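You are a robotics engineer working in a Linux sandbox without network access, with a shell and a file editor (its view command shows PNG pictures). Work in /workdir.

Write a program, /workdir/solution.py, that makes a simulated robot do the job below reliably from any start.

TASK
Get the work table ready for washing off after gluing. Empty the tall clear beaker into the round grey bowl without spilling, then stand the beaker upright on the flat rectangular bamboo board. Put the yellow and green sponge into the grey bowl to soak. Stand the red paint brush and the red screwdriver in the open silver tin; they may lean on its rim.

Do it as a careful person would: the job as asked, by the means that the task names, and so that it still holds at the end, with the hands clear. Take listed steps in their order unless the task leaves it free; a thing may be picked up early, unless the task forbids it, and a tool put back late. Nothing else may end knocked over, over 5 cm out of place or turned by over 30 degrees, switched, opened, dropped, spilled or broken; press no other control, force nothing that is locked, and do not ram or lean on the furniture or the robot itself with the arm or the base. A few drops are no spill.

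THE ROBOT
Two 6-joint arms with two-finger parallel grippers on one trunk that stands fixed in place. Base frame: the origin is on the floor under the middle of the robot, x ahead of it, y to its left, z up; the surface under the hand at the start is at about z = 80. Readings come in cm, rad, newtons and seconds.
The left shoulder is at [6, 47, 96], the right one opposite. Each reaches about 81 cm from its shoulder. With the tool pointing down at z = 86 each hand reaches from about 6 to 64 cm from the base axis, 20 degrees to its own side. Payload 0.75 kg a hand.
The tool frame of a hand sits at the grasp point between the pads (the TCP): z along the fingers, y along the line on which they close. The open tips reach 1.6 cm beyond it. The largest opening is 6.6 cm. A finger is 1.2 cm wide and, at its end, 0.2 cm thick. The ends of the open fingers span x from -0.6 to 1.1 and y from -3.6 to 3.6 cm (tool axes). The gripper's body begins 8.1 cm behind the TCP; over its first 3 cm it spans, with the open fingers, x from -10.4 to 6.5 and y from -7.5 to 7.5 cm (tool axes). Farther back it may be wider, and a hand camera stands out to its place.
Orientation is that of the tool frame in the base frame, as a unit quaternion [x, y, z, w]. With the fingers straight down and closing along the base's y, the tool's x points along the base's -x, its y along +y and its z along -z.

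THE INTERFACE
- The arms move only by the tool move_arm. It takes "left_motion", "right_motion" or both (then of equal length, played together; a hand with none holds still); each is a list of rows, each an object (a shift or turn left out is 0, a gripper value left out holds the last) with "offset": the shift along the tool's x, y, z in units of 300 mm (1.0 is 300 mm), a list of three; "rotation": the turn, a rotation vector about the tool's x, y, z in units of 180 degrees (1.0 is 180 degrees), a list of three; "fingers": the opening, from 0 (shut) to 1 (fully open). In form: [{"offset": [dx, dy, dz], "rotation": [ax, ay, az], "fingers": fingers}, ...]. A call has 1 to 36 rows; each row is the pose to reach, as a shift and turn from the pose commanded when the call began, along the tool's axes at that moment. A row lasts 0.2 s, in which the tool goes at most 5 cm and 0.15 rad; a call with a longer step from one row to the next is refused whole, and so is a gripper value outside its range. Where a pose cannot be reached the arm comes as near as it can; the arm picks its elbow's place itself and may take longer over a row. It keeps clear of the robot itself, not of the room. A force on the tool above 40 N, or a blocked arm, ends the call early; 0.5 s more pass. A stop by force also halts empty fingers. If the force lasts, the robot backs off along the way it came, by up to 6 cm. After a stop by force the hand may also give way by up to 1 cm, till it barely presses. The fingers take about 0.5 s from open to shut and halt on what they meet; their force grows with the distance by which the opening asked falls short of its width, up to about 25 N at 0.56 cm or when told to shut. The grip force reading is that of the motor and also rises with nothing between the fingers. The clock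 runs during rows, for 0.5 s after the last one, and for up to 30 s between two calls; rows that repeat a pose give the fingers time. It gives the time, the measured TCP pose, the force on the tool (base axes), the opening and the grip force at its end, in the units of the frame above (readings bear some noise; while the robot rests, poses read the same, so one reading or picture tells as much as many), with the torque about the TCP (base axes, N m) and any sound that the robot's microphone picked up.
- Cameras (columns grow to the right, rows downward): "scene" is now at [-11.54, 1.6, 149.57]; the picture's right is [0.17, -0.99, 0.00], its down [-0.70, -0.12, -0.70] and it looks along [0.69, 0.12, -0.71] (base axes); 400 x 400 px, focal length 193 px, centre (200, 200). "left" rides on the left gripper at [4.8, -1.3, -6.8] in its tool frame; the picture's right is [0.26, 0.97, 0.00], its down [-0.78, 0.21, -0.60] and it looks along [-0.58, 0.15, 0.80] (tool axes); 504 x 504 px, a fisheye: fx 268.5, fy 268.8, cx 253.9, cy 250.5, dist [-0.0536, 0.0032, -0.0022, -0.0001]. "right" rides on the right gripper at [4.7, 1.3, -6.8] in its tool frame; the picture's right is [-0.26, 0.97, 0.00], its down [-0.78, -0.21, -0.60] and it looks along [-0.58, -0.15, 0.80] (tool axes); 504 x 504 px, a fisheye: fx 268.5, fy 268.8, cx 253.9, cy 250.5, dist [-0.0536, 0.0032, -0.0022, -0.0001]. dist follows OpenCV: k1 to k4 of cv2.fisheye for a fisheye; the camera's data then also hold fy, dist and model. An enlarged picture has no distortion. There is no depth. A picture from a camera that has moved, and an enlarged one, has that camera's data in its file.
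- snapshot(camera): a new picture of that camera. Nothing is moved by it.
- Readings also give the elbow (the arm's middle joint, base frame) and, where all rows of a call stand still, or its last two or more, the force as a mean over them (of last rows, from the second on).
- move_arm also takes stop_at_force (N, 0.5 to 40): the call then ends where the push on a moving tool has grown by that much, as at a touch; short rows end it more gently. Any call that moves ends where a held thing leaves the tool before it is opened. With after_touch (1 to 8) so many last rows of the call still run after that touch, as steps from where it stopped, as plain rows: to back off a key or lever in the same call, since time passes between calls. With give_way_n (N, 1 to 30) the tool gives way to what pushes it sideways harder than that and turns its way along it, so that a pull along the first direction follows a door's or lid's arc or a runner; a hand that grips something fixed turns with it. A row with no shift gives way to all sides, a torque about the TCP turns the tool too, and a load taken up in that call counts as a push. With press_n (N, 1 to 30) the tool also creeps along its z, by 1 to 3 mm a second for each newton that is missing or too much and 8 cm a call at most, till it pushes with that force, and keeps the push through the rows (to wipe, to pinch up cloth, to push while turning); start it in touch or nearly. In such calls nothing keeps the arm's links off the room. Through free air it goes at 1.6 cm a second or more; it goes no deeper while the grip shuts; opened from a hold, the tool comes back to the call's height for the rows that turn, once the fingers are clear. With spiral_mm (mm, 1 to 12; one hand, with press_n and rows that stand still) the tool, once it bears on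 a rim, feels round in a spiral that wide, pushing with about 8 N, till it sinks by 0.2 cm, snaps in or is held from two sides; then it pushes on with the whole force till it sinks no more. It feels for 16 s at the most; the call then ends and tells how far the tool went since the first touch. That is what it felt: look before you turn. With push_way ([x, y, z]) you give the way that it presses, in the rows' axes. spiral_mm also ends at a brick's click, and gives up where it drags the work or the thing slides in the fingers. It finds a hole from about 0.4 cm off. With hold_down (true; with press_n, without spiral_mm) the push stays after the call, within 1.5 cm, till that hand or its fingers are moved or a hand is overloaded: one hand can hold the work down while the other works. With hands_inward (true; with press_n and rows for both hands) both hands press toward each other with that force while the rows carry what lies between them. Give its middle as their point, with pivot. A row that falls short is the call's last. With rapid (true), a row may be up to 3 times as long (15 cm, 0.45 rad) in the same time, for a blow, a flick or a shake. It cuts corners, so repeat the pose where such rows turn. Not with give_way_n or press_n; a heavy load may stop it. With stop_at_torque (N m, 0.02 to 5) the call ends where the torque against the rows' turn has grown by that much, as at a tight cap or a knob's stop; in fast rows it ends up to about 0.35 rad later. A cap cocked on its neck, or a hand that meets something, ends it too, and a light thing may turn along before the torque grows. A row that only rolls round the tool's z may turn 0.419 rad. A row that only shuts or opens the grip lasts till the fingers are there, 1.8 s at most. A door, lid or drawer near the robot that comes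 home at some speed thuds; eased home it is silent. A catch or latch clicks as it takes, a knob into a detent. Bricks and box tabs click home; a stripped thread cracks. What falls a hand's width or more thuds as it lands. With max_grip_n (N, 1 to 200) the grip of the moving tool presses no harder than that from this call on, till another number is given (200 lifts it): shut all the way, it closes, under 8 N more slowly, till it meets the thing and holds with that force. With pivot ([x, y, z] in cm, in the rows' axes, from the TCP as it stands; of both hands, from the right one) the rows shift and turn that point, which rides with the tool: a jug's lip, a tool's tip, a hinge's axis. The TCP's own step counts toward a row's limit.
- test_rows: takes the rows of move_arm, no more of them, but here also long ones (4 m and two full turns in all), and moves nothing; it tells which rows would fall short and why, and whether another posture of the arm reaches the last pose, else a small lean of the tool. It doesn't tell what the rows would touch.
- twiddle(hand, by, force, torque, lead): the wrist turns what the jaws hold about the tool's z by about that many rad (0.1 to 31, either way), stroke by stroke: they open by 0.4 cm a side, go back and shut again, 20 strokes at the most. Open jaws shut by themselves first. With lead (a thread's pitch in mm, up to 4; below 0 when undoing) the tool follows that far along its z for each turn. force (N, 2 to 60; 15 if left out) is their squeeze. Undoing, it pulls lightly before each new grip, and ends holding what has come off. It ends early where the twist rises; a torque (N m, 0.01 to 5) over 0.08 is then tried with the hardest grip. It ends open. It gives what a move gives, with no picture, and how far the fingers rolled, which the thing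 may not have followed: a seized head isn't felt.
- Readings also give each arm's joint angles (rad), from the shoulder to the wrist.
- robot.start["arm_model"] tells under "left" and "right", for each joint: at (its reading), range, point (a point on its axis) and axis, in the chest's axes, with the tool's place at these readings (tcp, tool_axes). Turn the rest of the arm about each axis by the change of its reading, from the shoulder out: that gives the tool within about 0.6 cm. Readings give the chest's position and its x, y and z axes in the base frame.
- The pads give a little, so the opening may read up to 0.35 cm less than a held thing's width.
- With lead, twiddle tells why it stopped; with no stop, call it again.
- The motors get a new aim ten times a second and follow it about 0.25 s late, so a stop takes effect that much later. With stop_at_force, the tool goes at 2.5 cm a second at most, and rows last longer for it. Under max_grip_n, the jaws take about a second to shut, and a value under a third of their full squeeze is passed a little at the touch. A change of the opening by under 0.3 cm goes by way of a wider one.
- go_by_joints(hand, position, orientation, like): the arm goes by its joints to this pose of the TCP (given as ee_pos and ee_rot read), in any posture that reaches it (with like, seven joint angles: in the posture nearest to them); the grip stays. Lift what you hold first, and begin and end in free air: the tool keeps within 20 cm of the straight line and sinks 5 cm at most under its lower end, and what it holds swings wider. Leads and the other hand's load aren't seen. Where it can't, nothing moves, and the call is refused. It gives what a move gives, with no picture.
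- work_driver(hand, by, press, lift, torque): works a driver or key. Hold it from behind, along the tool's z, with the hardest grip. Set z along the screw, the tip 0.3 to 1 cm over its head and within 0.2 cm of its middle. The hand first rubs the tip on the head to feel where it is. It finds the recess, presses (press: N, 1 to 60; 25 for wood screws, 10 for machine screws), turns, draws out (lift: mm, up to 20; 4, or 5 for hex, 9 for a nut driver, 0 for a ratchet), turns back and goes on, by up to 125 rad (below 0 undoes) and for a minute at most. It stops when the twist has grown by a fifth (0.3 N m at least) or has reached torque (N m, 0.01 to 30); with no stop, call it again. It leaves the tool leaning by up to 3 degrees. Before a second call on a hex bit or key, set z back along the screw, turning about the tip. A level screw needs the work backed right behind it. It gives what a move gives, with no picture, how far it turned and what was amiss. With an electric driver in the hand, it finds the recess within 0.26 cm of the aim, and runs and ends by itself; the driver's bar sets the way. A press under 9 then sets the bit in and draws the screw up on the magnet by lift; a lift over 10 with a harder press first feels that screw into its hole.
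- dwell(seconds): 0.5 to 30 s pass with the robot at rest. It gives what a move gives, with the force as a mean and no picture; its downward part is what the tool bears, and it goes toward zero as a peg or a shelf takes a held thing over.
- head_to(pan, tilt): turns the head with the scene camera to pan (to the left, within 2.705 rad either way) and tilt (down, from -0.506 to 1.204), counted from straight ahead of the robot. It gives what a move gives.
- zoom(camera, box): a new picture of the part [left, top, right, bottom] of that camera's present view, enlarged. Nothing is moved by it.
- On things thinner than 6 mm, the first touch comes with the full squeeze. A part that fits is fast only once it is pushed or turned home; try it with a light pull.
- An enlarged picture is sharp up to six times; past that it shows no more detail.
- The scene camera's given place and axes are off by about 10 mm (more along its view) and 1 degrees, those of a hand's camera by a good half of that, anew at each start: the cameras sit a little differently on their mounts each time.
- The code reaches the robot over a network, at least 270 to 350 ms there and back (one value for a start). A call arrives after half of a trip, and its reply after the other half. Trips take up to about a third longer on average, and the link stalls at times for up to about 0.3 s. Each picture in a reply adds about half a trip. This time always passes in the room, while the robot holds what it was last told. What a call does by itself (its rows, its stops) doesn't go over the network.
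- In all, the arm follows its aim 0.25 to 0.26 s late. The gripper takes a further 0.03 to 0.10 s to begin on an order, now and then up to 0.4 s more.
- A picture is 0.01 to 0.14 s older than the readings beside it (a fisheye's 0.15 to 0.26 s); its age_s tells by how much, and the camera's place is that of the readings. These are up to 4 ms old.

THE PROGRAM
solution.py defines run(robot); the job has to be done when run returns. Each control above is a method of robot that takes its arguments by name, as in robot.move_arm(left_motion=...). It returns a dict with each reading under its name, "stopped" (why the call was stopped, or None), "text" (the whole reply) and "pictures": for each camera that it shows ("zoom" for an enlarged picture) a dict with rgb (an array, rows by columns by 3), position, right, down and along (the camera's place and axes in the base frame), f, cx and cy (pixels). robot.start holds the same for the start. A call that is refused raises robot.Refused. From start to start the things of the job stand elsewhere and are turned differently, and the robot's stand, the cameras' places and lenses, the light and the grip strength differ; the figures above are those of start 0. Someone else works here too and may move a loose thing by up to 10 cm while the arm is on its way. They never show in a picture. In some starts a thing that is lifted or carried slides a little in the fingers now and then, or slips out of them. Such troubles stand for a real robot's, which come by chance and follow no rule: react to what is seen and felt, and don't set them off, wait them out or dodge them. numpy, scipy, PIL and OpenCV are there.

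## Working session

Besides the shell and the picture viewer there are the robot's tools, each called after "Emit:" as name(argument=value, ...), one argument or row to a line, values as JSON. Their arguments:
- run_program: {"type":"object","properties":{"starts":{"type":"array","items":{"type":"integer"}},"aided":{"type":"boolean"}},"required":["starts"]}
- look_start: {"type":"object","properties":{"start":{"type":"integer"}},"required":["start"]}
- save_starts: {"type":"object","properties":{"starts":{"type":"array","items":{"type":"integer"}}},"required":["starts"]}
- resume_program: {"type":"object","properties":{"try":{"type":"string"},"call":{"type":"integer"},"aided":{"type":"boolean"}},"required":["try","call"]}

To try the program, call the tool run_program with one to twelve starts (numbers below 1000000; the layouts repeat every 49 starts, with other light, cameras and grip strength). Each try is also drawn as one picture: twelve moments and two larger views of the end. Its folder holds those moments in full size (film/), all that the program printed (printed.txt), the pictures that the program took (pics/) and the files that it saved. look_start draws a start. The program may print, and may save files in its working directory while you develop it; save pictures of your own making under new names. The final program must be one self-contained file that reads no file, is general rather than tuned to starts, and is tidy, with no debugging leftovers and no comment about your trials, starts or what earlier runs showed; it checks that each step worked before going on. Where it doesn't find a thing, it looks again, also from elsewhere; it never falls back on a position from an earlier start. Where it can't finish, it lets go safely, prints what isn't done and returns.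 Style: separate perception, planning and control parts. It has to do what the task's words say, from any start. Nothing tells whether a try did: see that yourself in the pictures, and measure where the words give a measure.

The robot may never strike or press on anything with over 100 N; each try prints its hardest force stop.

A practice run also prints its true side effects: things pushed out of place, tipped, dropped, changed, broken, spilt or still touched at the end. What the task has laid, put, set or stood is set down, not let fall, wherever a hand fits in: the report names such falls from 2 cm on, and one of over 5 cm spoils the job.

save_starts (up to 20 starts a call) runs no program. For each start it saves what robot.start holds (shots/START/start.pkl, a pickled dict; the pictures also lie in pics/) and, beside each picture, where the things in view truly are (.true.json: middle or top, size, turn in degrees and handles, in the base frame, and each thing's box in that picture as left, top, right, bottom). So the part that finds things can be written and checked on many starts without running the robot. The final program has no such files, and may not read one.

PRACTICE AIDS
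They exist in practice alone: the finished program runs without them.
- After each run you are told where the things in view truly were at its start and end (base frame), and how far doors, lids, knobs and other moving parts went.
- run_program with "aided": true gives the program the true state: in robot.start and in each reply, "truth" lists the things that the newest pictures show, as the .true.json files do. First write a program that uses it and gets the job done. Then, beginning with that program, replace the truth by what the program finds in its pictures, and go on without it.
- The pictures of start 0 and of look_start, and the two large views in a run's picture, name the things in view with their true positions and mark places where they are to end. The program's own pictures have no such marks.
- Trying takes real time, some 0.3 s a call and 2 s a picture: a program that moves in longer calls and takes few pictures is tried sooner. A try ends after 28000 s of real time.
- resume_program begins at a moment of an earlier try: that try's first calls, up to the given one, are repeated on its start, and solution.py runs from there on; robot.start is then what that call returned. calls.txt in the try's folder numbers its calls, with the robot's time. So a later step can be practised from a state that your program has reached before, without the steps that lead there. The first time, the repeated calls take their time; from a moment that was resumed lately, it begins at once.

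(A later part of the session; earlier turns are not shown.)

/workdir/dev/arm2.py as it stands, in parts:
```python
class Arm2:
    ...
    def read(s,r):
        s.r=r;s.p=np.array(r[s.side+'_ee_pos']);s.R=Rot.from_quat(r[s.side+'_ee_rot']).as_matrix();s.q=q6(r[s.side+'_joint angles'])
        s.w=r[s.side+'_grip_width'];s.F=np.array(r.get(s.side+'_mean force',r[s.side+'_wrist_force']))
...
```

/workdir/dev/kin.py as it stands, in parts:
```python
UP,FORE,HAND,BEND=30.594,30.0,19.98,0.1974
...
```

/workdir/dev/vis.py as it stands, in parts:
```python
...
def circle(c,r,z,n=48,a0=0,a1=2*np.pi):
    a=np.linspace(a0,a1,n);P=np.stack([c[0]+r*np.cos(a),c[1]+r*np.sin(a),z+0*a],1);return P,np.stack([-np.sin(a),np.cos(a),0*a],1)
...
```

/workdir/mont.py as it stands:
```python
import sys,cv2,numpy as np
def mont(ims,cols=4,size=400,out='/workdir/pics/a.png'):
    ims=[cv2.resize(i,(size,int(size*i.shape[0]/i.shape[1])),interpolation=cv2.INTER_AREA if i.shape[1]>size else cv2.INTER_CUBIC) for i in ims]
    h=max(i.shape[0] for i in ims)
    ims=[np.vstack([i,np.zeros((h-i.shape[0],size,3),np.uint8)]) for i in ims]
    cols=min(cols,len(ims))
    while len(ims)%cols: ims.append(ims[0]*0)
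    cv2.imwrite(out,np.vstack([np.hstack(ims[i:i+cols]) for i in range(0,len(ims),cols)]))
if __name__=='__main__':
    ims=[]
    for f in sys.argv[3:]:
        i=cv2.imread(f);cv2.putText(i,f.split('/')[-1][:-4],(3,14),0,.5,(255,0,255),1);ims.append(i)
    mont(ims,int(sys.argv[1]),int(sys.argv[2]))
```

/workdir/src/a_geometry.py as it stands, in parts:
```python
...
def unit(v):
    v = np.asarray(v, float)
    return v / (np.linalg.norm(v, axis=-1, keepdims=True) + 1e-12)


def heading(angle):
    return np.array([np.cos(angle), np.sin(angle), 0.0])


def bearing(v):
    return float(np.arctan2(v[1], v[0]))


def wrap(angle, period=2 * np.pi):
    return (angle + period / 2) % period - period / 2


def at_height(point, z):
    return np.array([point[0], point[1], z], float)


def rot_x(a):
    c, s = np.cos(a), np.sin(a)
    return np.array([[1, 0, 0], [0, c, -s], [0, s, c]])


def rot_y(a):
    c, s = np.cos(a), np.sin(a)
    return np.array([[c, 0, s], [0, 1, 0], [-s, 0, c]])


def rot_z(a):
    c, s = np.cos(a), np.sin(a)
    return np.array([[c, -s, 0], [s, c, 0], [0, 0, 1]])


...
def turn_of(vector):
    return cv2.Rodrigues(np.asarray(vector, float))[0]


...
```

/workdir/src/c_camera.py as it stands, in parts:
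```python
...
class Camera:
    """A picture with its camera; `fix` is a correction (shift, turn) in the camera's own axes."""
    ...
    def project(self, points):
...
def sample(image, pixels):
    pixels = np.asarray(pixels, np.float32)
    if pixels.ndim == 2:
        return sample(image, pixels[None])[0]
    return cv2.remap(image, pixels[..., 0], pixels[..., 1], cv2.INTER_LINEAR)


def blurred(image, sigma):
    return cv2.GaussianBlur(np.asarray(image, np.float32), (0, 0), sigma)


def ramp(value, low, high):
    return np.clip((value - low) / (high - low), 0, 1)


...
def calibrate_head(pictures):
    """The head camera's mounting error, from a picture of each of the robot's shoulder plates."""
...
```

View /workdir/pics/a.png

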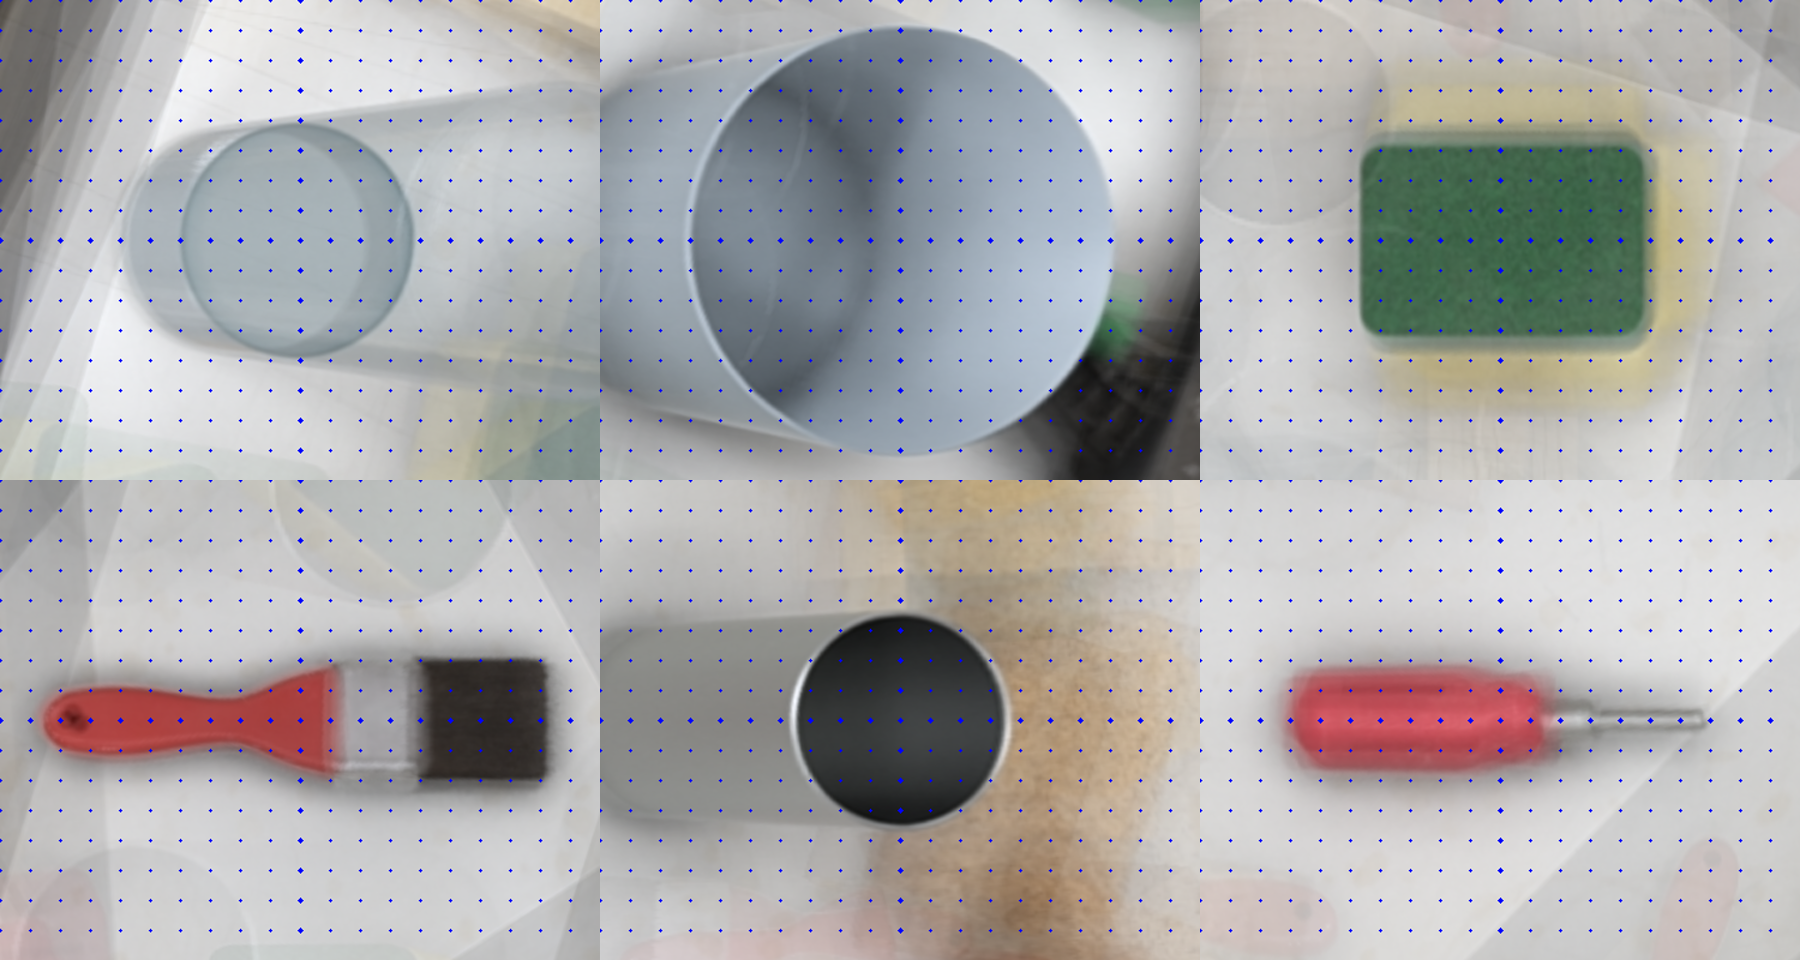

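```bash
cd /workdir && cat > src/b_models.py <<'EOF'


def drum(low, low_radius, high, high_radius):
    """Corners of an upright cone section."""
    spokes = np.array([heading(a) for a in np.arange(0, 360, 15) * DEG])
    return np.vstack([spokes * r + UP * z for z, r in
                      zip(np.linspace(low, high, 4), np.linspace(low_radius, high_radius, 4))])


def slab(length, width, low, high, bevel):
    """Corners of a flat block with cut corners."""
    x, y = length / 2, width / 2
    quarter = [(x, 0), (x, y - bevel), (x - bevel, y), (x / 2, y), (0, y)]
    return np.array([(i * u, j * v, z) for (u, v), i, j, z in product(quarter, (-1, 1), (-1, 1), (low, high))])


def shank(colour, *sections):
    """Convex pieces of a long part, from its sections (place along it, half width, half height)."""
    angles = np.arange(22.5, 360, 45) * DEG
    rings = [np.column_stack([np.full(8, x), 1.08 * w * np.cos(angles), 1.08 * h * np.sin(angles)])
             for x, w, h in sections]
    return [(colour, np.vstack(pair)) for pair in zip(rings, rings[1:])]


@dataclass
class Model:
    """A kind of thing about its middle: size, convex parts by colour, and the ways it can lie."""
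    size: tuple
    parts: list
    period: float = 0.0             # the turn after which it looks the same; 0 if it is round
    foot_radius: float = 0.0        # of open vessels only
    rolls: tuple = (0.0,)


BEAKER, BOWL, BOARD, SPONGE = "beaker", "bowl", "board", "sponge"
BRUSH, DRIVER, TIN = "paint brush", "screwdriver", "tin"

MODELS = {
    BOWL: Model((14.4, 14.4, 6.0), [("slate", drum(-3, 5.9, 3, 7.15))], foot_radius=5.6),
    BOARD: Model((20.0, 14.0, 1.9), [("bamboo", slab(20, 14, 0.2, 0.95, 0.1))], np.pi),
    TIN: Model((7.3, 7.3, 8.5), [("dark", drum(4.25, 3.5, 4.25, 3.5)), ("steel", drum(-4.25, 3.6, 4.1, 3.6))],
               foot_radius=3.6),
    SPONGE: Model((9.0, 6.0, 3.2), [("green", slab(9, 6, 0.9, 1.6, 0.5)), ("yellow", slab(9, 6, -1.6, 0.9, 0.5))],
                  np.pi, rolls=(0.0, np.pi, np.pi / 2, -np.pi / 2)),
    BRUSH: Model((16.5, 3.8, 1.2),
                 shank("red", (-8.25, 0.35, 0.3), (-7.6, 0.8, 0.45), (-6.4, 1.0, 0.5), (-2.6, 0.55, 0.4),
                       (-1.4, 0.8, 0.45), (1.25, 1.7, 0.55))
                 + shank(None, (1.3, 1.85, 0.6), (3.9, 1.85, 0.6))
                 + shank("dark", (4.0, 1.85, 0.5), (6.1, 1.9, 0.45), (8.2, 1.9, 0.3)), 2 * np.pi),
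    DRIVER: Model((13.5, 2.3, 2.2),
                  shank("pink", (-6.75, 0.8, 0.8), (-6.2, 1.1, 1.1), (-1.2, 1.12, 1.12), (1.25, 0.9, 0.9))
                  + shank("thin", (1.5, 0.35, 0.35), (4.1, 0.27, 0.27), (6.7, 0.25, 0.25)), 2 * np.pi),
    BEAKER: Model((9.0, 9.0, 12.0), [("water", drum(-5.8, 3.65, -3.2, 3.85)), (None, drum(-6, 3.75, 6, 4.5))],
                  foot_radius=3.75),
}


@dataclass
class Thing:
    """A thing with its pose, in the base frame or, while it is held, in the hand's."""
    name: str
    middle: np.ndarray
    axes: np.ndarray

    @classmethod
    def lying(cls, name, place, yaw=0.0, roll=0.0, on=TABLE):
        axes = rot_z(yaw) @ rot_x(roll)
        return cls(name, at_height(place, on + np.abs(axes[2]) @ MODELS[name].size / 2), axes)

    @property
    def model(self):
        return MODELS[self.name]

    @property
    def half(self):
        return np.array(self.model.size) / 2

    @property
    def top(self):
        return self.middle[2] + np.abs(self.axes[2]) @ self.half

    @property
    def yaw(self):
        return bearing(self.axes[:, 0])

    def place(self, points):
        return self.middle + np.asarray(points) @ self.axes.T

    def skin(self):
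        return self.place(np.vstack([corners for _, corners in self.model.parts]))

    def nudged(self, shift=(0, 0, 0), turn=(0, 0, 0)):
        return Thing(self.name, self.middle + shift, turn_of(turn) @ self.axes)

    def in_hand(self, tcp, axes):
        return Thing(self.name, axes.T @ (self.middle - tcp), axes.T @ self.axes)

    def in_room(self, tcp, axes):
        return Thing(self.name, tcp + axes @ self.middle, axes @ self.axes)

    def apart_from(self, other):
        """How far its farthest point lies from where it does in another pose on the table."""
        turn = abs(wrap(self.yaw - other.yaw, self.model.period)) if self.model.period else 0.0
        return np.linalg.norm(self.middle - other.middle) + turn * self.half[0]

    def distance(self, points):
        """Distance of points from a vessel's wall, or from the box round any other thing."""
        local, half = (points - self.middle) @ self.axes, self.half
        if self.model.foot_radius:
            foot = np.array([self.model.foot_radius, -half[2]])
            wall = half[1:] - foot
            section = np.stack([np.hypot(local[..., 0], local[..., 1]), local[..., 2]], -1) - foot
            along = np.clip(section @ wall / (wall @ wall), 0, 1)
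            return np.linalg.norm(section - along[..., None] * wall, axis=-1)
        beyond = np.abs(local) - half
        return np.linalg.norm(np.maximum(beyond, 0), axis=-1) + np.minimum(beyond.max(-1), 0)


class ArmModel:
    """Kinematics and bulk of one arm; `q` are its six joint angles."""
    UPPER, FORE, HAND, BEND = 30.594, 30.0, 19.98, 0.1974
    REACH = 59.0                    # of the wrist from the shoulder, short of a straight elbow
    OPEN, TIP = 6.6, 1.6
    LIMITS = np.array([[-1.9, 1.9], [-1.6, 1.2], [0.3, 3.0], [-1.5, 1.5], [-1.75, 2.15], [-3.0, 3.0]])

    def __init__(self, side):
        self.side = side
        self.mirror = 1 if side == "left" else -1
        self.shoulder = np.array([6.0, 47.0 * self.mirror, 96.0])
        self.signs = np.array([-self.mirror, 1, 1, -self.mirror, 1, -self.mirror])

    def chain(self, q):
        """Elbow, wrist, TCP and the tool's axes."""
        q = q * self.signs
        swing = rot_z(q[0])
        forearm = swing @ rot_y(q[1] + q[2])
        axes = forearm @ rot_z(q[3]) @ rot_y(q[4]) @ rot_z(q[5])
        elbow = self.shoulder + self.UPPER * swing @ rot_y(q[1] + self.BEND)[:, 2]
        wrist = elbow + self.FORE * forearm[:, 2]
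        return elbow, wrist, wrist + self.HAND * axes[:, 2], axes

    def pose(self, q):
        return self.chain(q)[2:]

    def joints(self, tcp, axes):
        """The elbow-up posture with an unflipped wrist for a pose, or None."""
        wrist = tcp - self.HAND * axes[:, 2] - self.shoulder
        span = np.linalg.norm(wrist)
        if not 15 < span < self.REACH + 0.6:
            return None
        swing, slope = bearing(wrist), np.arccos(wrist[2] / span)
        upper = slope - np.arccos((self.UPPER ** 2 + span ** 2 - self.FORE ** 2) / (2 * self.UPPER * span))
        fore = slope + np.arccos((self.FORE ** 2 + span ** 2 - self.UPPER ** 2) / (2 * self.FORE * span))
        rest = (rot_z(swing) @ rot_y(fore)).T @ axes
        twist = wrap(bearing(rest[:, 2]), np.pi) if abs(rest[1, 2]) > 1e-7 else 0.0
        rest = rot_z(-twist) @ rest
        q = self.signs * [swing, upper - self.BEND, fore - upper + self.BEND, twist,
                          np.arctan2(rest[0, 2], rest[2, 2]), np.arctan2(rest[1, 0], rest[1, 1])]
        return q if ((q > self.LIMITS[:, 0]) & (q < self.LIMITS[:, 1])).all() else None

    def drawn_in(self, tcp, axes):
        """The TCP, moved level toward the shoulder as far as it takes to be in reach."""
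        wrist = tcp - self.HAND * axes[:, 2] - self.shoulder
        level = at_height(wrist, 0)
        excess = np.linalg.norm(level) - np.sqrt(max(self.REACH ** 2 - wrist[2] ** 2, 0))
        return tcp - max(excess, 0) * unit(level)

    def in_plane(self, tcp, pitch=0.0, roll=0.0):
        """Tool axes with the fingers in the arm's plane, raised outward by `pitch` from straight down."""
        return rot_z(bearing(tcp - self.shoulder)) @ rot_y(np.pi - pitch) @ rot_z(roll)

    def balls(self, q, width):
        """Middles and radii of balls that cover the arm; the first ten are the fingers'."""
        elbow, wrist, tcp, axes = self.chain(q)
        finger = [(0.25, 0.3, 1.1, 0.5), (0.25, 0.55, -0.2, 0.8), (0.3, 0.85, -1.8, 1.2),
                  (0.4, 1.15, -3.8, 1.7), (0.5, 1.4, -6.3, 2.4)]
        hand = [(x, s * (width / 2 + y), z, r) for (x, y, z, r), s in product(finger, (-1, 1))]
        hand += [(x, y, -9.6, 2.0) for x, y in product((-1.6, 1.6), (-6, -3, 0, 3, 6))]
        hand += [(5.2, -1.5 * self.mirror, -7.6, 1.9), (-5.5, 0, -12, 3), (-9.2, 0, -12.2, 3.2), (0, 0, -14, 4.2)]
        hand = np.array(hand)
        links = np.vstack([np.linspace(wrist, elbow, 9), np.linspace(elbow, self.shoulder, 9)[1:5]])
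        return (np.vstack([tcp + hand[:, :3] @ axes.T, links]),
                np.concatenate([hand[:, 3], np.full(len(links), 4.2)]))
EOF
cat > src/d_find.py <<'EOF'


# ======================================================================================
# Perception: things
# ======================================================================================

def colour_cast(images):
    """The colour that the white table has in these pictures, scaled to a mean of 1."""
    pixels = np.vstack([image[::3, ::3].reshape(-1, 3) for image in images]).astype(float)
    pixels = pixels[pixels.max(1) < 245]
    pixels = pixels[pixels.min(1) > np.percentile(pixels.min(1), 80)]
    return np.median(pixels / pixels.mean(1, keepdims=True), axis=0)


def colour_maps(rgb, cast):
    """For each colour of the models, how well every pixel agrees with it (0 to 1)."""
    image = blurred(rgb / cast, 0.7) + 2
    light = image.mean(2) / np.percentile(image.min(2), 90)
    r, g, b = np.moveaxis(image, 2, 0)
    red, yellow = (r - g) / (r + g), (g - b) / (g + b)
    blue = blurred((b - r) / (b + r), 1.0)
    plain = ramp(np.hypot(red, yellow), 0.16, 0.09)
    reddish = ramp(red, 0.16, 0.28) * ramp(yellow, 0.13, 0.08)
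    rosy = ramp(blurred(yellow * reddish, 2) / (blurred(reddish, 2) + 1e-3), -0.005, -0.035)
    disc = cv2.getStructuringElement(cv2.MORPH_ELLIPSE, (11, 11))
    ridge = cv2.morphologyEx(light, cv2.MORPH_CLOSE, disc) - cv2.morphologyEx(light, cv2.MORPH_OPEN, disc)
    maps = {
        "red": reddish * (1 - 0.7 * rosy),
        "pink": reddish * (0.3 + 0.7 * rosy),
        "green": ramp(red, -0.05, -0.11) * ramp(yellow, 0.02, 0.06),
        "yellow": ramp(yellow, 0.08, 0.14) * ramp(np.abs(red - 0.015), 0.07, 0.045),
        "bamboo": ramp(yellow, 0.07, 0.12) * ramp(np.abs(red - 0.08), 0.075, 0.05) * ramp(light, 0.45, 0.6),
        "slate": ramp(np.abs(blue - 0.09), 0.07, 0.05) * ramp(light, 0.25, 0.35) * ramp(yellow, 0.02, 0.0),
        "water": ramp(np.abs(blue - 0.058), 0.04, 0.025) * ramp(light, 0.4, 0.55) * ramp(red, -0.005, -0.02),
        "dark": ramp(light, 0.48, 0.36) * ramp(np.hypot(red, yellow), 0.22, 0.14),
        "steel": ramp(np.abs(light - 0.58), 0.26, 0.18) * ramp(np.abs(blue + 0.02), 0.07, 0.04) * plain,
        "thin": ramp(ridge, 0.1, 0.25) * plain,
        "table": ramp(light, 0.55, 0.65) * ramp(np.abs(blue + 0.04), 0.08, 0.06),
        "tint": yellow,
    }
    return {name: values.astype(np.float32) for name, values in maps.items()}


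def paint(canvas, pixels, value):
    hull = cv2.convexHull(np.round(np.clip(pixels, -4000, 4000) * 16).astype(np.int32))
    cv2.fillConvexPoly(canvas, hull, value, cv2.LINE_8, 4)


def climb(score, steps, rounds):
    """The changes, one for each step size, that give the best score; by ever shorter strides."""
    best = np.zeros(len(steps))
    top = score(best)
    for scale in 0.5 ** np.arange(rounds):
        for _ in range(8):
            before = top
            for stride in np.diag(steps) * scale:
                for tried in (best + stride, best - stride):
                    value = score(tried)
                    if value > top:
                        best, top = tried, value
                        break
            if top == before:
                break
    return best


@dataclass
class Sighting:
    thing: Thing
    match: float                    # how well its outlines and colours agree, where it can be seen
    seen: float                     # the share of it that can be seen

    @property
    def score(self):
        return self.match * self.seen / (0.12 + 0.88 * self.seen)

    @property
    def sure(self):
        return self.match > 0.62 and self.seen > 0.35


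class View:
    """One picture, in which things are found by drawing their models and comparing colours."""

    def __init__(self, camera, cast):
        self.camera = camera
        self.colours = colour_maps(camera.rgb, cast)
        self.unblocked = np.ones(camera.rgb.shape[:2], np.uint8)
        self.counted = self.unblocked

    def pixels_per_cm(self, point):
        ends = self.camera.project([point, point + self.camera.axes[:, 0]])
        return float(np.linalg.norm(ends[1] - ends[0]))

    def block(self, middles, radii):
        """Mark what lies behind these balls as not seen."""
        for middle, radius in zip(middles, radii):
            centre = np.clip(self.camera.project(middle), -4000, 4000).astype(int)
            cv2.circle(self.unblocked, centre.tolist(), int(min(radius * self.pixels_per_cm(middle), 400)), 0, -1)

    def leave_out(self, things=(), wall_of=None):
        """From now on pay no heed to these things' pixels, nor to the near wall of a vessel."""
        covered = np.zeros_like(self.unblocked)
        if wall_of is not None:
            radius, _, rim = wall_of.half
            paint(covered, self.camera.project(wall_of.skin()), 1)
            paint(covered, self.camera.project(wall_of.place(drum(rim, radius, rim, radius))), 0)
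        for thing in things:
            for colour, corners in thing.model.parts:
                if colour or thing.name != BEAKER:
                    paint(covered, self.camera.project(thing.place(corners)), 1)
        self.counted = self.unblocked & (1 - cv2.dilate(covered, np.ones((3, 3), np.uint8)))

    def compare(self, thing):
        parts = [(colour, thing.place(corners)) for colour, corners in thing.model.parts if colour]
        parts.sort(key=lambda part: -np.linalg.norm(part[1].mean(0) - self.camera.eye))
        outlines = [self.camera.project(corners) for _, corners in parts]
        halo = int(np.clip(1.1 * self.pixels_per_cm(thing.middle), 3, 20))
        low = np.floor(np.vstack(outlines).min(0)).astype(int) - halo
        high = np.ceil(np.vstack(outlines).max(0)).astype(int) + halo
        first, last = np.maximum(low, 0), np.minimum(high, self.counted.shape[::-1])
        if (last <= first).any() or (high - low).max() > 800:
            return Sighting(thing, 0.0, 0.0)
        colours = sorted({colour for colour, _ in parts})
        drawing = np.zeros((high - low)[::-1], np.uint8)
        for (colour, _), outline in zip(parts, outlines):
            paint(drawing, outline - low, colours.index(colour) + 1)
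        areas = np.bincount(drawing.ravel(), minlength=len(colours) + 1)
        drawing = drawing[first[1] - low[1]:last[1] - low[1], first[0] - low[0]:last[0] - low[0]]
        window = np.s_[first[1]:last[1], first[0]:last[0]]
        near = (cv2.dilate(drawing, np.ones((2 * halo + 1,) * 2, np.uint8)) > 0) & (self.counted[window] > 0)
        totals = np.zeros(4)
        for label, colour in enumerate(colours, 1):
            inside, shown = near & (drawing == label), self.colours[colour][window]
            agreed, seen = shown[inside].sum(), np.count_nonzero(inside)
            either = seen + shown[near].sum() - agreed if colour != "thin" else seen
            totals += np.array([agreed, either, seen, areas[label]]) / np.sqrt(areas[label] + 30)
        return Sighting(thing, totals[0] / (totals[1] + 1e-6), totals[2] / (totals[3] + 1e-6))

    def refine(self, thing, rounds=5):
        """The best sighting near a pose, sliding and turning it on the table."""
        def moved(change):
            return thing.nudged(rot_z(thing.yaw) @ at_height(change, 0), UP * change[2:].sum())

        steps = [0.8, 0.8] + [8 * DEG] * bool(thing.model.period)
        return self.compare(moved(climb(lambda change: self.compare(moved(change)).score, steps, rounds)))

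    def search(self, name):
        """The best sighting of a thing anywhere on the table in this picture."""
        model = MODELS[name]
        grid = np.stack(np.meshgrid(np.arange(20.0, 80), np.arange(-70.0, 71), indexing="ij"), -1)
        best = Sighting(None, 0.0, 0.0)
        for roll in model.rolls:
            main = 1 if roll else 0
            colour = model.parts[main][0]
            patch = Thing.lying(name, (0, 0), 0, roll).place(np.vstack([c for k, c in model.parts if k == colour]))
            spot = (patch.min(0) + patch.max(0)) / 2
            pixels = self.camera.project(np.dstack([grid, np.full(grid.shape[:2], spot[2])]))
            shown = sample(blurred(self.colours[colour] * self.counted, 2), pixels)
            size = np.sqrt(np.ptp(patch[:, 0]) * np.ptp(patch[:, 1]))
            blobs = blurred(shown, size / 3) - blurred(shown, size / 1.5)
            peaks = np.argwhere((blobs == cv2.dilate(blobs, np.ones((5, 5), np.uint8))) & (blobs > 0.1))
            for peak in sorted(map(tuple, peaks), key=lambda peak: -blobs[peak])[:4]:
                yaws = np.arange(0, model.period or 0.1, 15 * DEG)
                tries = [self.compare(Thing.lying(name, grid[peak] - (rot_z(yaw) @ spot)[:2], yaw, roll))
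                         for yaw in yaws]
                for half in np.array_split(tries, min(len(tries), 2)):
                    start = max(half, key=lambda sighting: sighting.score)
                    if start.score > 0.25:
                        best = max(best, self.refine(start.thing, 2), key=lambda sighting: sighting.score)
            if best.score > 0.8:
                break
        return self.refine(best.thing) if best.thing else best
EOF
cat > dev/lib.py <<'EOF'
import sys,glob;sys.path[:0]=['/workdir','/workdir/dev']
import pickle,json,time,os
from mont import mont
_s=''.join(open(f).read() for f in sorted(glob.glob('/workdir/src/*.py')))
open('/tmp/sol_all.py','w').write(_s);sys.path.insert(0,'/tmp');sys.dont_write_bytecode=True
from sol_all import *
TN={BEAKER:'tall plastic beaker',BOWL:'grey water bowl',BOARD:'bamboo panel',SPONGE:'sponge',BRUSH:'paint brush',TIN:'brush tin',DRIVER:'red screwdriver'}
def tyaw(t):
    if 'corners' in t:
        C=np.array(t['corners'])[:,:2];return bearing(max([C[1]-C[0],C[2]-C[1]],key=np.linalg.norm))
    return (t.get('yaw') or 0)*DEG
def true_things(T): return {n:Thing.lying(n,T[k]['centre'],tyaw(T[k]) if MODELS[n].period else 0) for n,k in TN.items()}
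def overlay(im,cam,thing,col=(255,0,255)):
    for c,p in thing.model.parts:
        cv2.polylines(im,[cv2.convexHull(np.round(np.clip(cam.project(thing.place(p)),-4000,4000)*16).astype(np.int32))],True,col,1,cv2.LINE_AA,4)
def pic(f):
    p=json.load(open(f[:-4]+'.json'));p['rgb']=cv2.imread(f)[...,::-1].copy();return p
EOF
cat > dev/t4.py <<'EOF'
from lib import *
E={}
for f in sorted(glob.glob('runs/0*/log.pkl')):
    log=pickle.load(open(f,'rb'));B=[e['pic'] for e in log if e['tag']=='base']
    if len(B)<2: continue
    t0=time.time()
    try: fix=calibrate_head(dict(left=B[0],right=B[1]))
    except Trouble as e: print(f,e);continue
    T=true_things(log[0]['T'])
    P=[e['pic'] for e in log if e['tag']=='mosaic'];cast=colour_cast([p['rgb'] for p in P]);V=[View(Camera(p,fix),cast) for p in P]
    known={}
    for n in MODELS:
        S=[]
        for v in V: v.leave_out(known.values());S.append(v.search(n))
        b=max(S,key=lambda s:s.score);known[n]=b.thing
        false=max([s.match for s in S if s.thing and s.seen>.35 and np.linalg.norm(s.thing.middle-T[n].middle)>4]+[0])
        flip=0
        if n in(BRUSH,DRIVER): flip=V[[s is b for s in S].index(True)].refine(b.thing.nudged(b.thing.axes[:,0]*-5.5,UP*np.pi)).score
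        E.setdefault(n,[]).append([b.match,b.seen,false,flip,*(b.thing.middle-T[n].middle)[:2],wrap(b.thing.yaw-T[n].yaw,MODELS[n].period or 1e-3)/DEG])
    print(f,round(time.time()-t0,1))
np.set_printoptions(precision=2,suppress=True,linewidth=150)
for n,e in E.items(): print(n,'\n min',np.min(e,0),'\n mean',np.mean(e,0),'\n max',np.max(e,0))
EOF
python3 dev/t4.py
```

```text
runs/007_start0/log.pkl 0.6
runs/007_start1/log.pkl 0.6
runs/007_start34/log.pkl 0.7
runs/008_start50/log.pkl 0.6
runs/008_start53/log.pkl 0.6
runs/010_start101/log.pkl 0.7
runs/010_start107/log.pkl 0.6
runs/010_start110/log.pkl 0.7
runs/010_start116/log.pkl 0.6
runs/010_start119/log.pkl 0.6
runs/010_start121/log.pkl 0.6
runs/010_start131/log.pkl 0.7
runs/010_start135/log.pkl 0.6
runs/010_start137/log.pkl 0.6
runs/010_start143/log.pkl 0.5
runs/010_start144/log.pkl 0.6
runs/010_start146/log.pkl 0.6
bowl 
 min [ 0.94  0.98  0.    0.   -0.25 -0.1   0.  ] 
 mean [ 0.95  1.    0.74  0.   -0.12 -0.04  0.  ] 
 max [ 0.96  1.    0.87  0.   -0.05  0.    0.  ]
board 
 min [ 0.83  0.93  0.    0.   -0.68 -0.23 -1.5 ] 
 mean [ 0.93  1.    0.11  0.   -0.04 -0.01  0.06] 
 max [0.95 1.   0.6  0.   0.51 0.22 2.5 ]
tin 
 min [ 0.67  0.73  0.62  0.   -0.2  -0.05  0.  ] 
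 mean [ 0.73  0.97  0.69  0.    0.01 -0.01  0.  ] 
 max [0.82 1.   0.75 0.   0.15 0.05 0.  ]
sponge 
 min [ 0.86  0.83  0.    0.   -0.11 -0.2  -2.81] 
 mean [ 0.93  0.98  0.    0.   -0.05 -0.03  0.  ] 
 max [0.96 1.   0.   0.   0.02 0.13 1.43]
paint brush 
 min [ 0.69  1.    0.    0.37 -0.15 -0.18 -0.  ] 
 mean [0.82 1.   0.03 0.42 0.02 0.02 0.06] 
 max [0.91 1.   0.51 0.63 0.25 0.16 0.5 ]
screwdriver 
 min [ 0.68  0.46  0.    0.6  -5.16 -1.54 -0.5 ] 
 mean [ 0.85  0.91  0.16  0.68 -0.67  0.37 31.41] 
 max [  0.93   1.     0.93   0.82   0.15   4.75 179.  ]
beaker 
 min [ 0.63  0.68  0.    0.    0.1  -0.05  0.  ] 
 mean [0.84 0.98 0.5  0.   0.2  0.08 0.  ] 
 max [0.92 1.   0.69 0.   0.35 0.15 0.  ]
```

```bash
cd /workdir && cat > dev/t4.py <<'EOF'
from lib import *
E={};ims=[]
np.set_printoptions(precision=2,suppress=True,linewidth=150)
show=sys.argv[1:]
def crop(v,s,tag):
    c=v.camera;im=c.rgb[...,::-1].copy();overlay(im,c,s.thing);cols=list(dict.fromkeys(k for k,_ in s.thing.model.parts if k))
    m=(np.dstack([1-v.counted,v.colours[cols[0]],v.colours[cols[-1]]])*255).astype(np.uint8);overlay(m,c,s.thing,(255,255,255))
    u=c.project(s.thing.middle);h=int(v.pixels_per_cm(s.thing.middle)*(max(s.thing.half)*2+7))
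    o=cv2.resize(np.vstack([cv2.getRectSubPix(i,(h,h),tuple(u)) for i in(im,m)]),(200,400));cv2.putText(o,'%s %.2f %.2f'%(tag,s.match,s.seen),(3,14),0,.5,(0,0,255),1);ims.append(o)
for f in sorted(glob.glob('runs/0[01][0-9]_*/log.pkl'))[:22]:
    log=pickle.load(open(f,'rb'));B=[e['pic'] for e in log if e['tag']=='base']
    if len(B)<2: continue
    fix=calibrate_head(dict(left=B[0],right=B[1]))
    T=true_things(log[0]['T'])
    P=[e['pic'] for e in log if e['tag']=='mosaic'];cast=colour_cast([p['rgb'] for p in P]);V=[View(Camera(p,fix),cast) for p in P]
    for side,p in(('left',[24,36,114.]),('right',[24,-40,114.])):
        A=ArmModel(side);p=np.array(p);m,r=A.balls(A.joints(p,A.in_plane(p)),6.6)
        for v in V:v.block(m,r+1)
    known={}
    for n in MODELS:
        S=[]
        for v in V: v.leave_out(known.values());S.append(v.search(n))
        i=np.argmax([s.score for s in S]);b=S[i];known[n]=b.thing
        F=[s.score if s.thing and s.seen>.35 and np.linalg.norm(s.thing.middle-T[n].middle)>4 else 0 for s in S];j=np.argmax(F)
        if n in show and len(ims)<20 and ('_start1' in f):
            crop(V[i],b,f.split('start')[1][:3])
            if F[j]>.5: crop(V[j],S[j],'F')
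        flip=0
        if n in(BRUSH,DRIVER): flip=V[i].refine(b.thing.nudged(b.thing.axes[:,0]*-5.5,UP*np.pi)).score
        E.setdefault(n,[]).append([b.match,b.seen,F[j],b.score-flip,*(b.thing.middle-T[n].middle)[:2],wrap(b.thing.yaw-T[n].yaw,MODELS[n].period or 1e-3)/DEG])
for n,e in E.items(): print(n,'\n min',np.min(e,0),'\n mean',np.mean(e,0),'\n max',np.max(e,0))
if ims: mont(ims[:20],10,190)
EOF
python3 dev/t4.py bowl tin beaker screwdriver >/dev/null
```

```text
(no output)
```

View /workdir/pics/a.png

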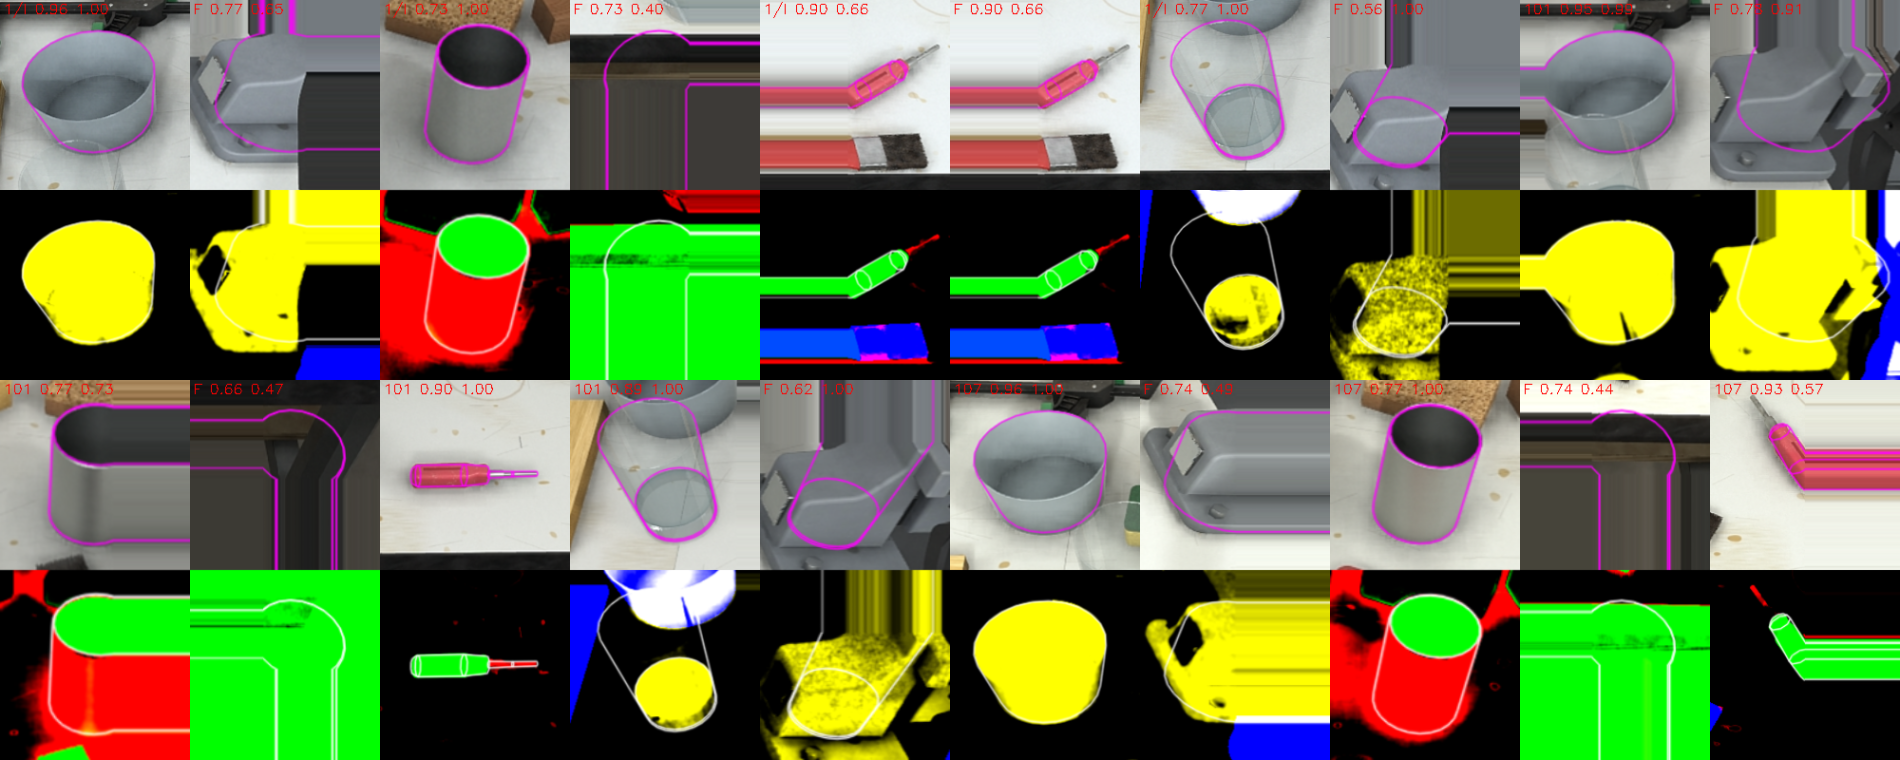

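```bash
cd /workdir && cat > dev/sub.py <<'EOF'
def sub(f,*pairs):
    f='/workdir/src/'+f;s=open(f).read()
    for a,b in zip(pairs[::2],pairs[1::2]):
        assert s.count(a)==1,(s.count(a),a)
        s=s.replace(a,b)
    open(f,'w').write(s)
def between(f,a,b,new):
    f='/workdir/src/'+f;s=open(f).read();assert s.count(a)==1,(s.count(a),a)
    i=s.index(a);j=s.index(b,i+1) if b else len(s);open(f,'w').write(s[:i]+new+s[j:])
EOF
cd dev && python3 - <<'EOF'
from sub import *
sub('d_find.py',
'''    blue = blurred((b - r) / (b + r), 1.0)
''','''    blue = blurred((b - r) / (b + r), 1.0)
    cyan = blurred(0.35 * yellow - red, 1.0) * ramp(np.hypot(red, yellow), 0.12, 0.09)
''',
'''ramp(np.abs(blue - 0.09), 0.07, 0.05) * ramp(light, 0.25, 0.35) * ramp(yellow, 0.02, 0.0),''','''ramp(cyan, 0.008, 0.02) * ramp(blue, 0.02, 0.04) * ramp(light, 0.25, 0.35),''',
'''ramp(np.abs(blue - 0.058), 0.04, 0.025) * ramp(light, 0.4, 0.55) * ramp(red, -0.005, -0.02),''','''ramp(cyan, 0.011, 0.022) * ramp(light, 0.4, 0.55),''',
'''        totals = np.zeros(4)
''','''        totals = np.zeros(3)
''',
'''        near = (cv2.dilate(drawing, np.ones((2 * halo + 1,) * 2, np.uint8)) > 0) & (self.counted[window] > 0)
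''','''        counted, spread = self.counted[window] > 0, np.ones((2 * halo + 1,) * 2, np.uint8)
''',
'''self.match * self.seen / (0.12 + 0.88 * self.seen)''','''self.match * self.seen ** 0.3''',
'''"thin": ramp(ridge, 0.1, 0.25) * plain,''','''"thin": cv2.dilate(ramp(ridge, 0.1, 0.25) * plain, np.ones((3, 3), np.uint8)),''',
'self.match > 0.62','self.match > 0.55')
between('d_find.py','            inside, shown = near','    def refine','''            inside, shown = drawing == label, self.colours[colour][window]
            around = (cv2.dilate(inside.view(np.uint8), spread) > 0) & ~inside & counted
            spill = shown[around].sum() / (np.count_nonzero(around) + 1) if colour not in ("thin", "steel") else 0
            inside &= counted
            totals += (np.array([shown[inside].sum() * (1 - spill), np.count_nonzero(inside), areas[label]])
                       / np.sqrt(areas[label] + 30))
        return Sighting(thing, totals[0] / (totals[1] + 1e-6), totals[1] / (totals[2] + 1e-6))

''')
sub('b_models.py','drum(-3, 5.9, 3, 7.15))], foot_radius=5.6','drum(-3, 6.3, 3, 7.15))], foot_radius=6.1')
EOF
cd .. && python3 dev/t4.py beaker board
```

```text
bowl 
 min [ 0.89  0.99  0.    0.89 -0.05 -0.1   0.  ] 
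 mean [ 0.93  1.    0.    0.93  0.03 -0.02  0.  ] 
 max [0.96 1.   0.   0.96 0.1  0.   0.  ]
board 
 min [ 0.78  0.93  0.    0.78 -0.68 -0.34 -1.5 ] 
 mean [ 0.89  1.    0.11  0.89 -0.13 -0.03 -0.15] 
 max [0.93 1.   0.6  0.93 0.2  0.22 2.  ]
tin 
 min [ 0.94  1.    0.34  0.94 -0.15 -0.05  0.  ] 
 mean [ 0.97  1.    0.52  0.97 -0.03  0.    0.  ] 
 max [0.98 1.   0.67 0.98 0.1  0.05 0.  ]
sponge 
 min [ 0.87  0.83  0.    0.87 -0.09 -0.18 -1.06] 
 mean [ 0.94  0.99  0.    0.94 -0.04 -0.04 -0.06] 
 max [0.96 1.   0.   0.96 0.   0.07 1.43]
paint brush 
 min [ 0.83  1.    0.    0.26 -0.15 -0.18 -0.5 ] 
 mean [ 0.88  1.    0.    0.44 -0.    0.02  0.09] 
 max [0.93 1.   0.   0.51 0.25 0.16 1.  ]
screwdriver 
 min [ 0.73  1.    0.    0.11 -0.15 -0.17 -1.  ] 
 mean [ 0.88  1.    0.05  0.23  0.05 -0.06  0.32] 
 max [0.95 1.   0.79 0.3  0.16 0.   1.  ]
beaker 
 min [0.79 1.   0.   0.79 0.2  0.   0.  ] 
 mean [0.84 1.   0.   0.84 0.36 0.15 0.  ] 
 max [0.88 1.   0.   0.88 0.6  0.3  0.  ]
```

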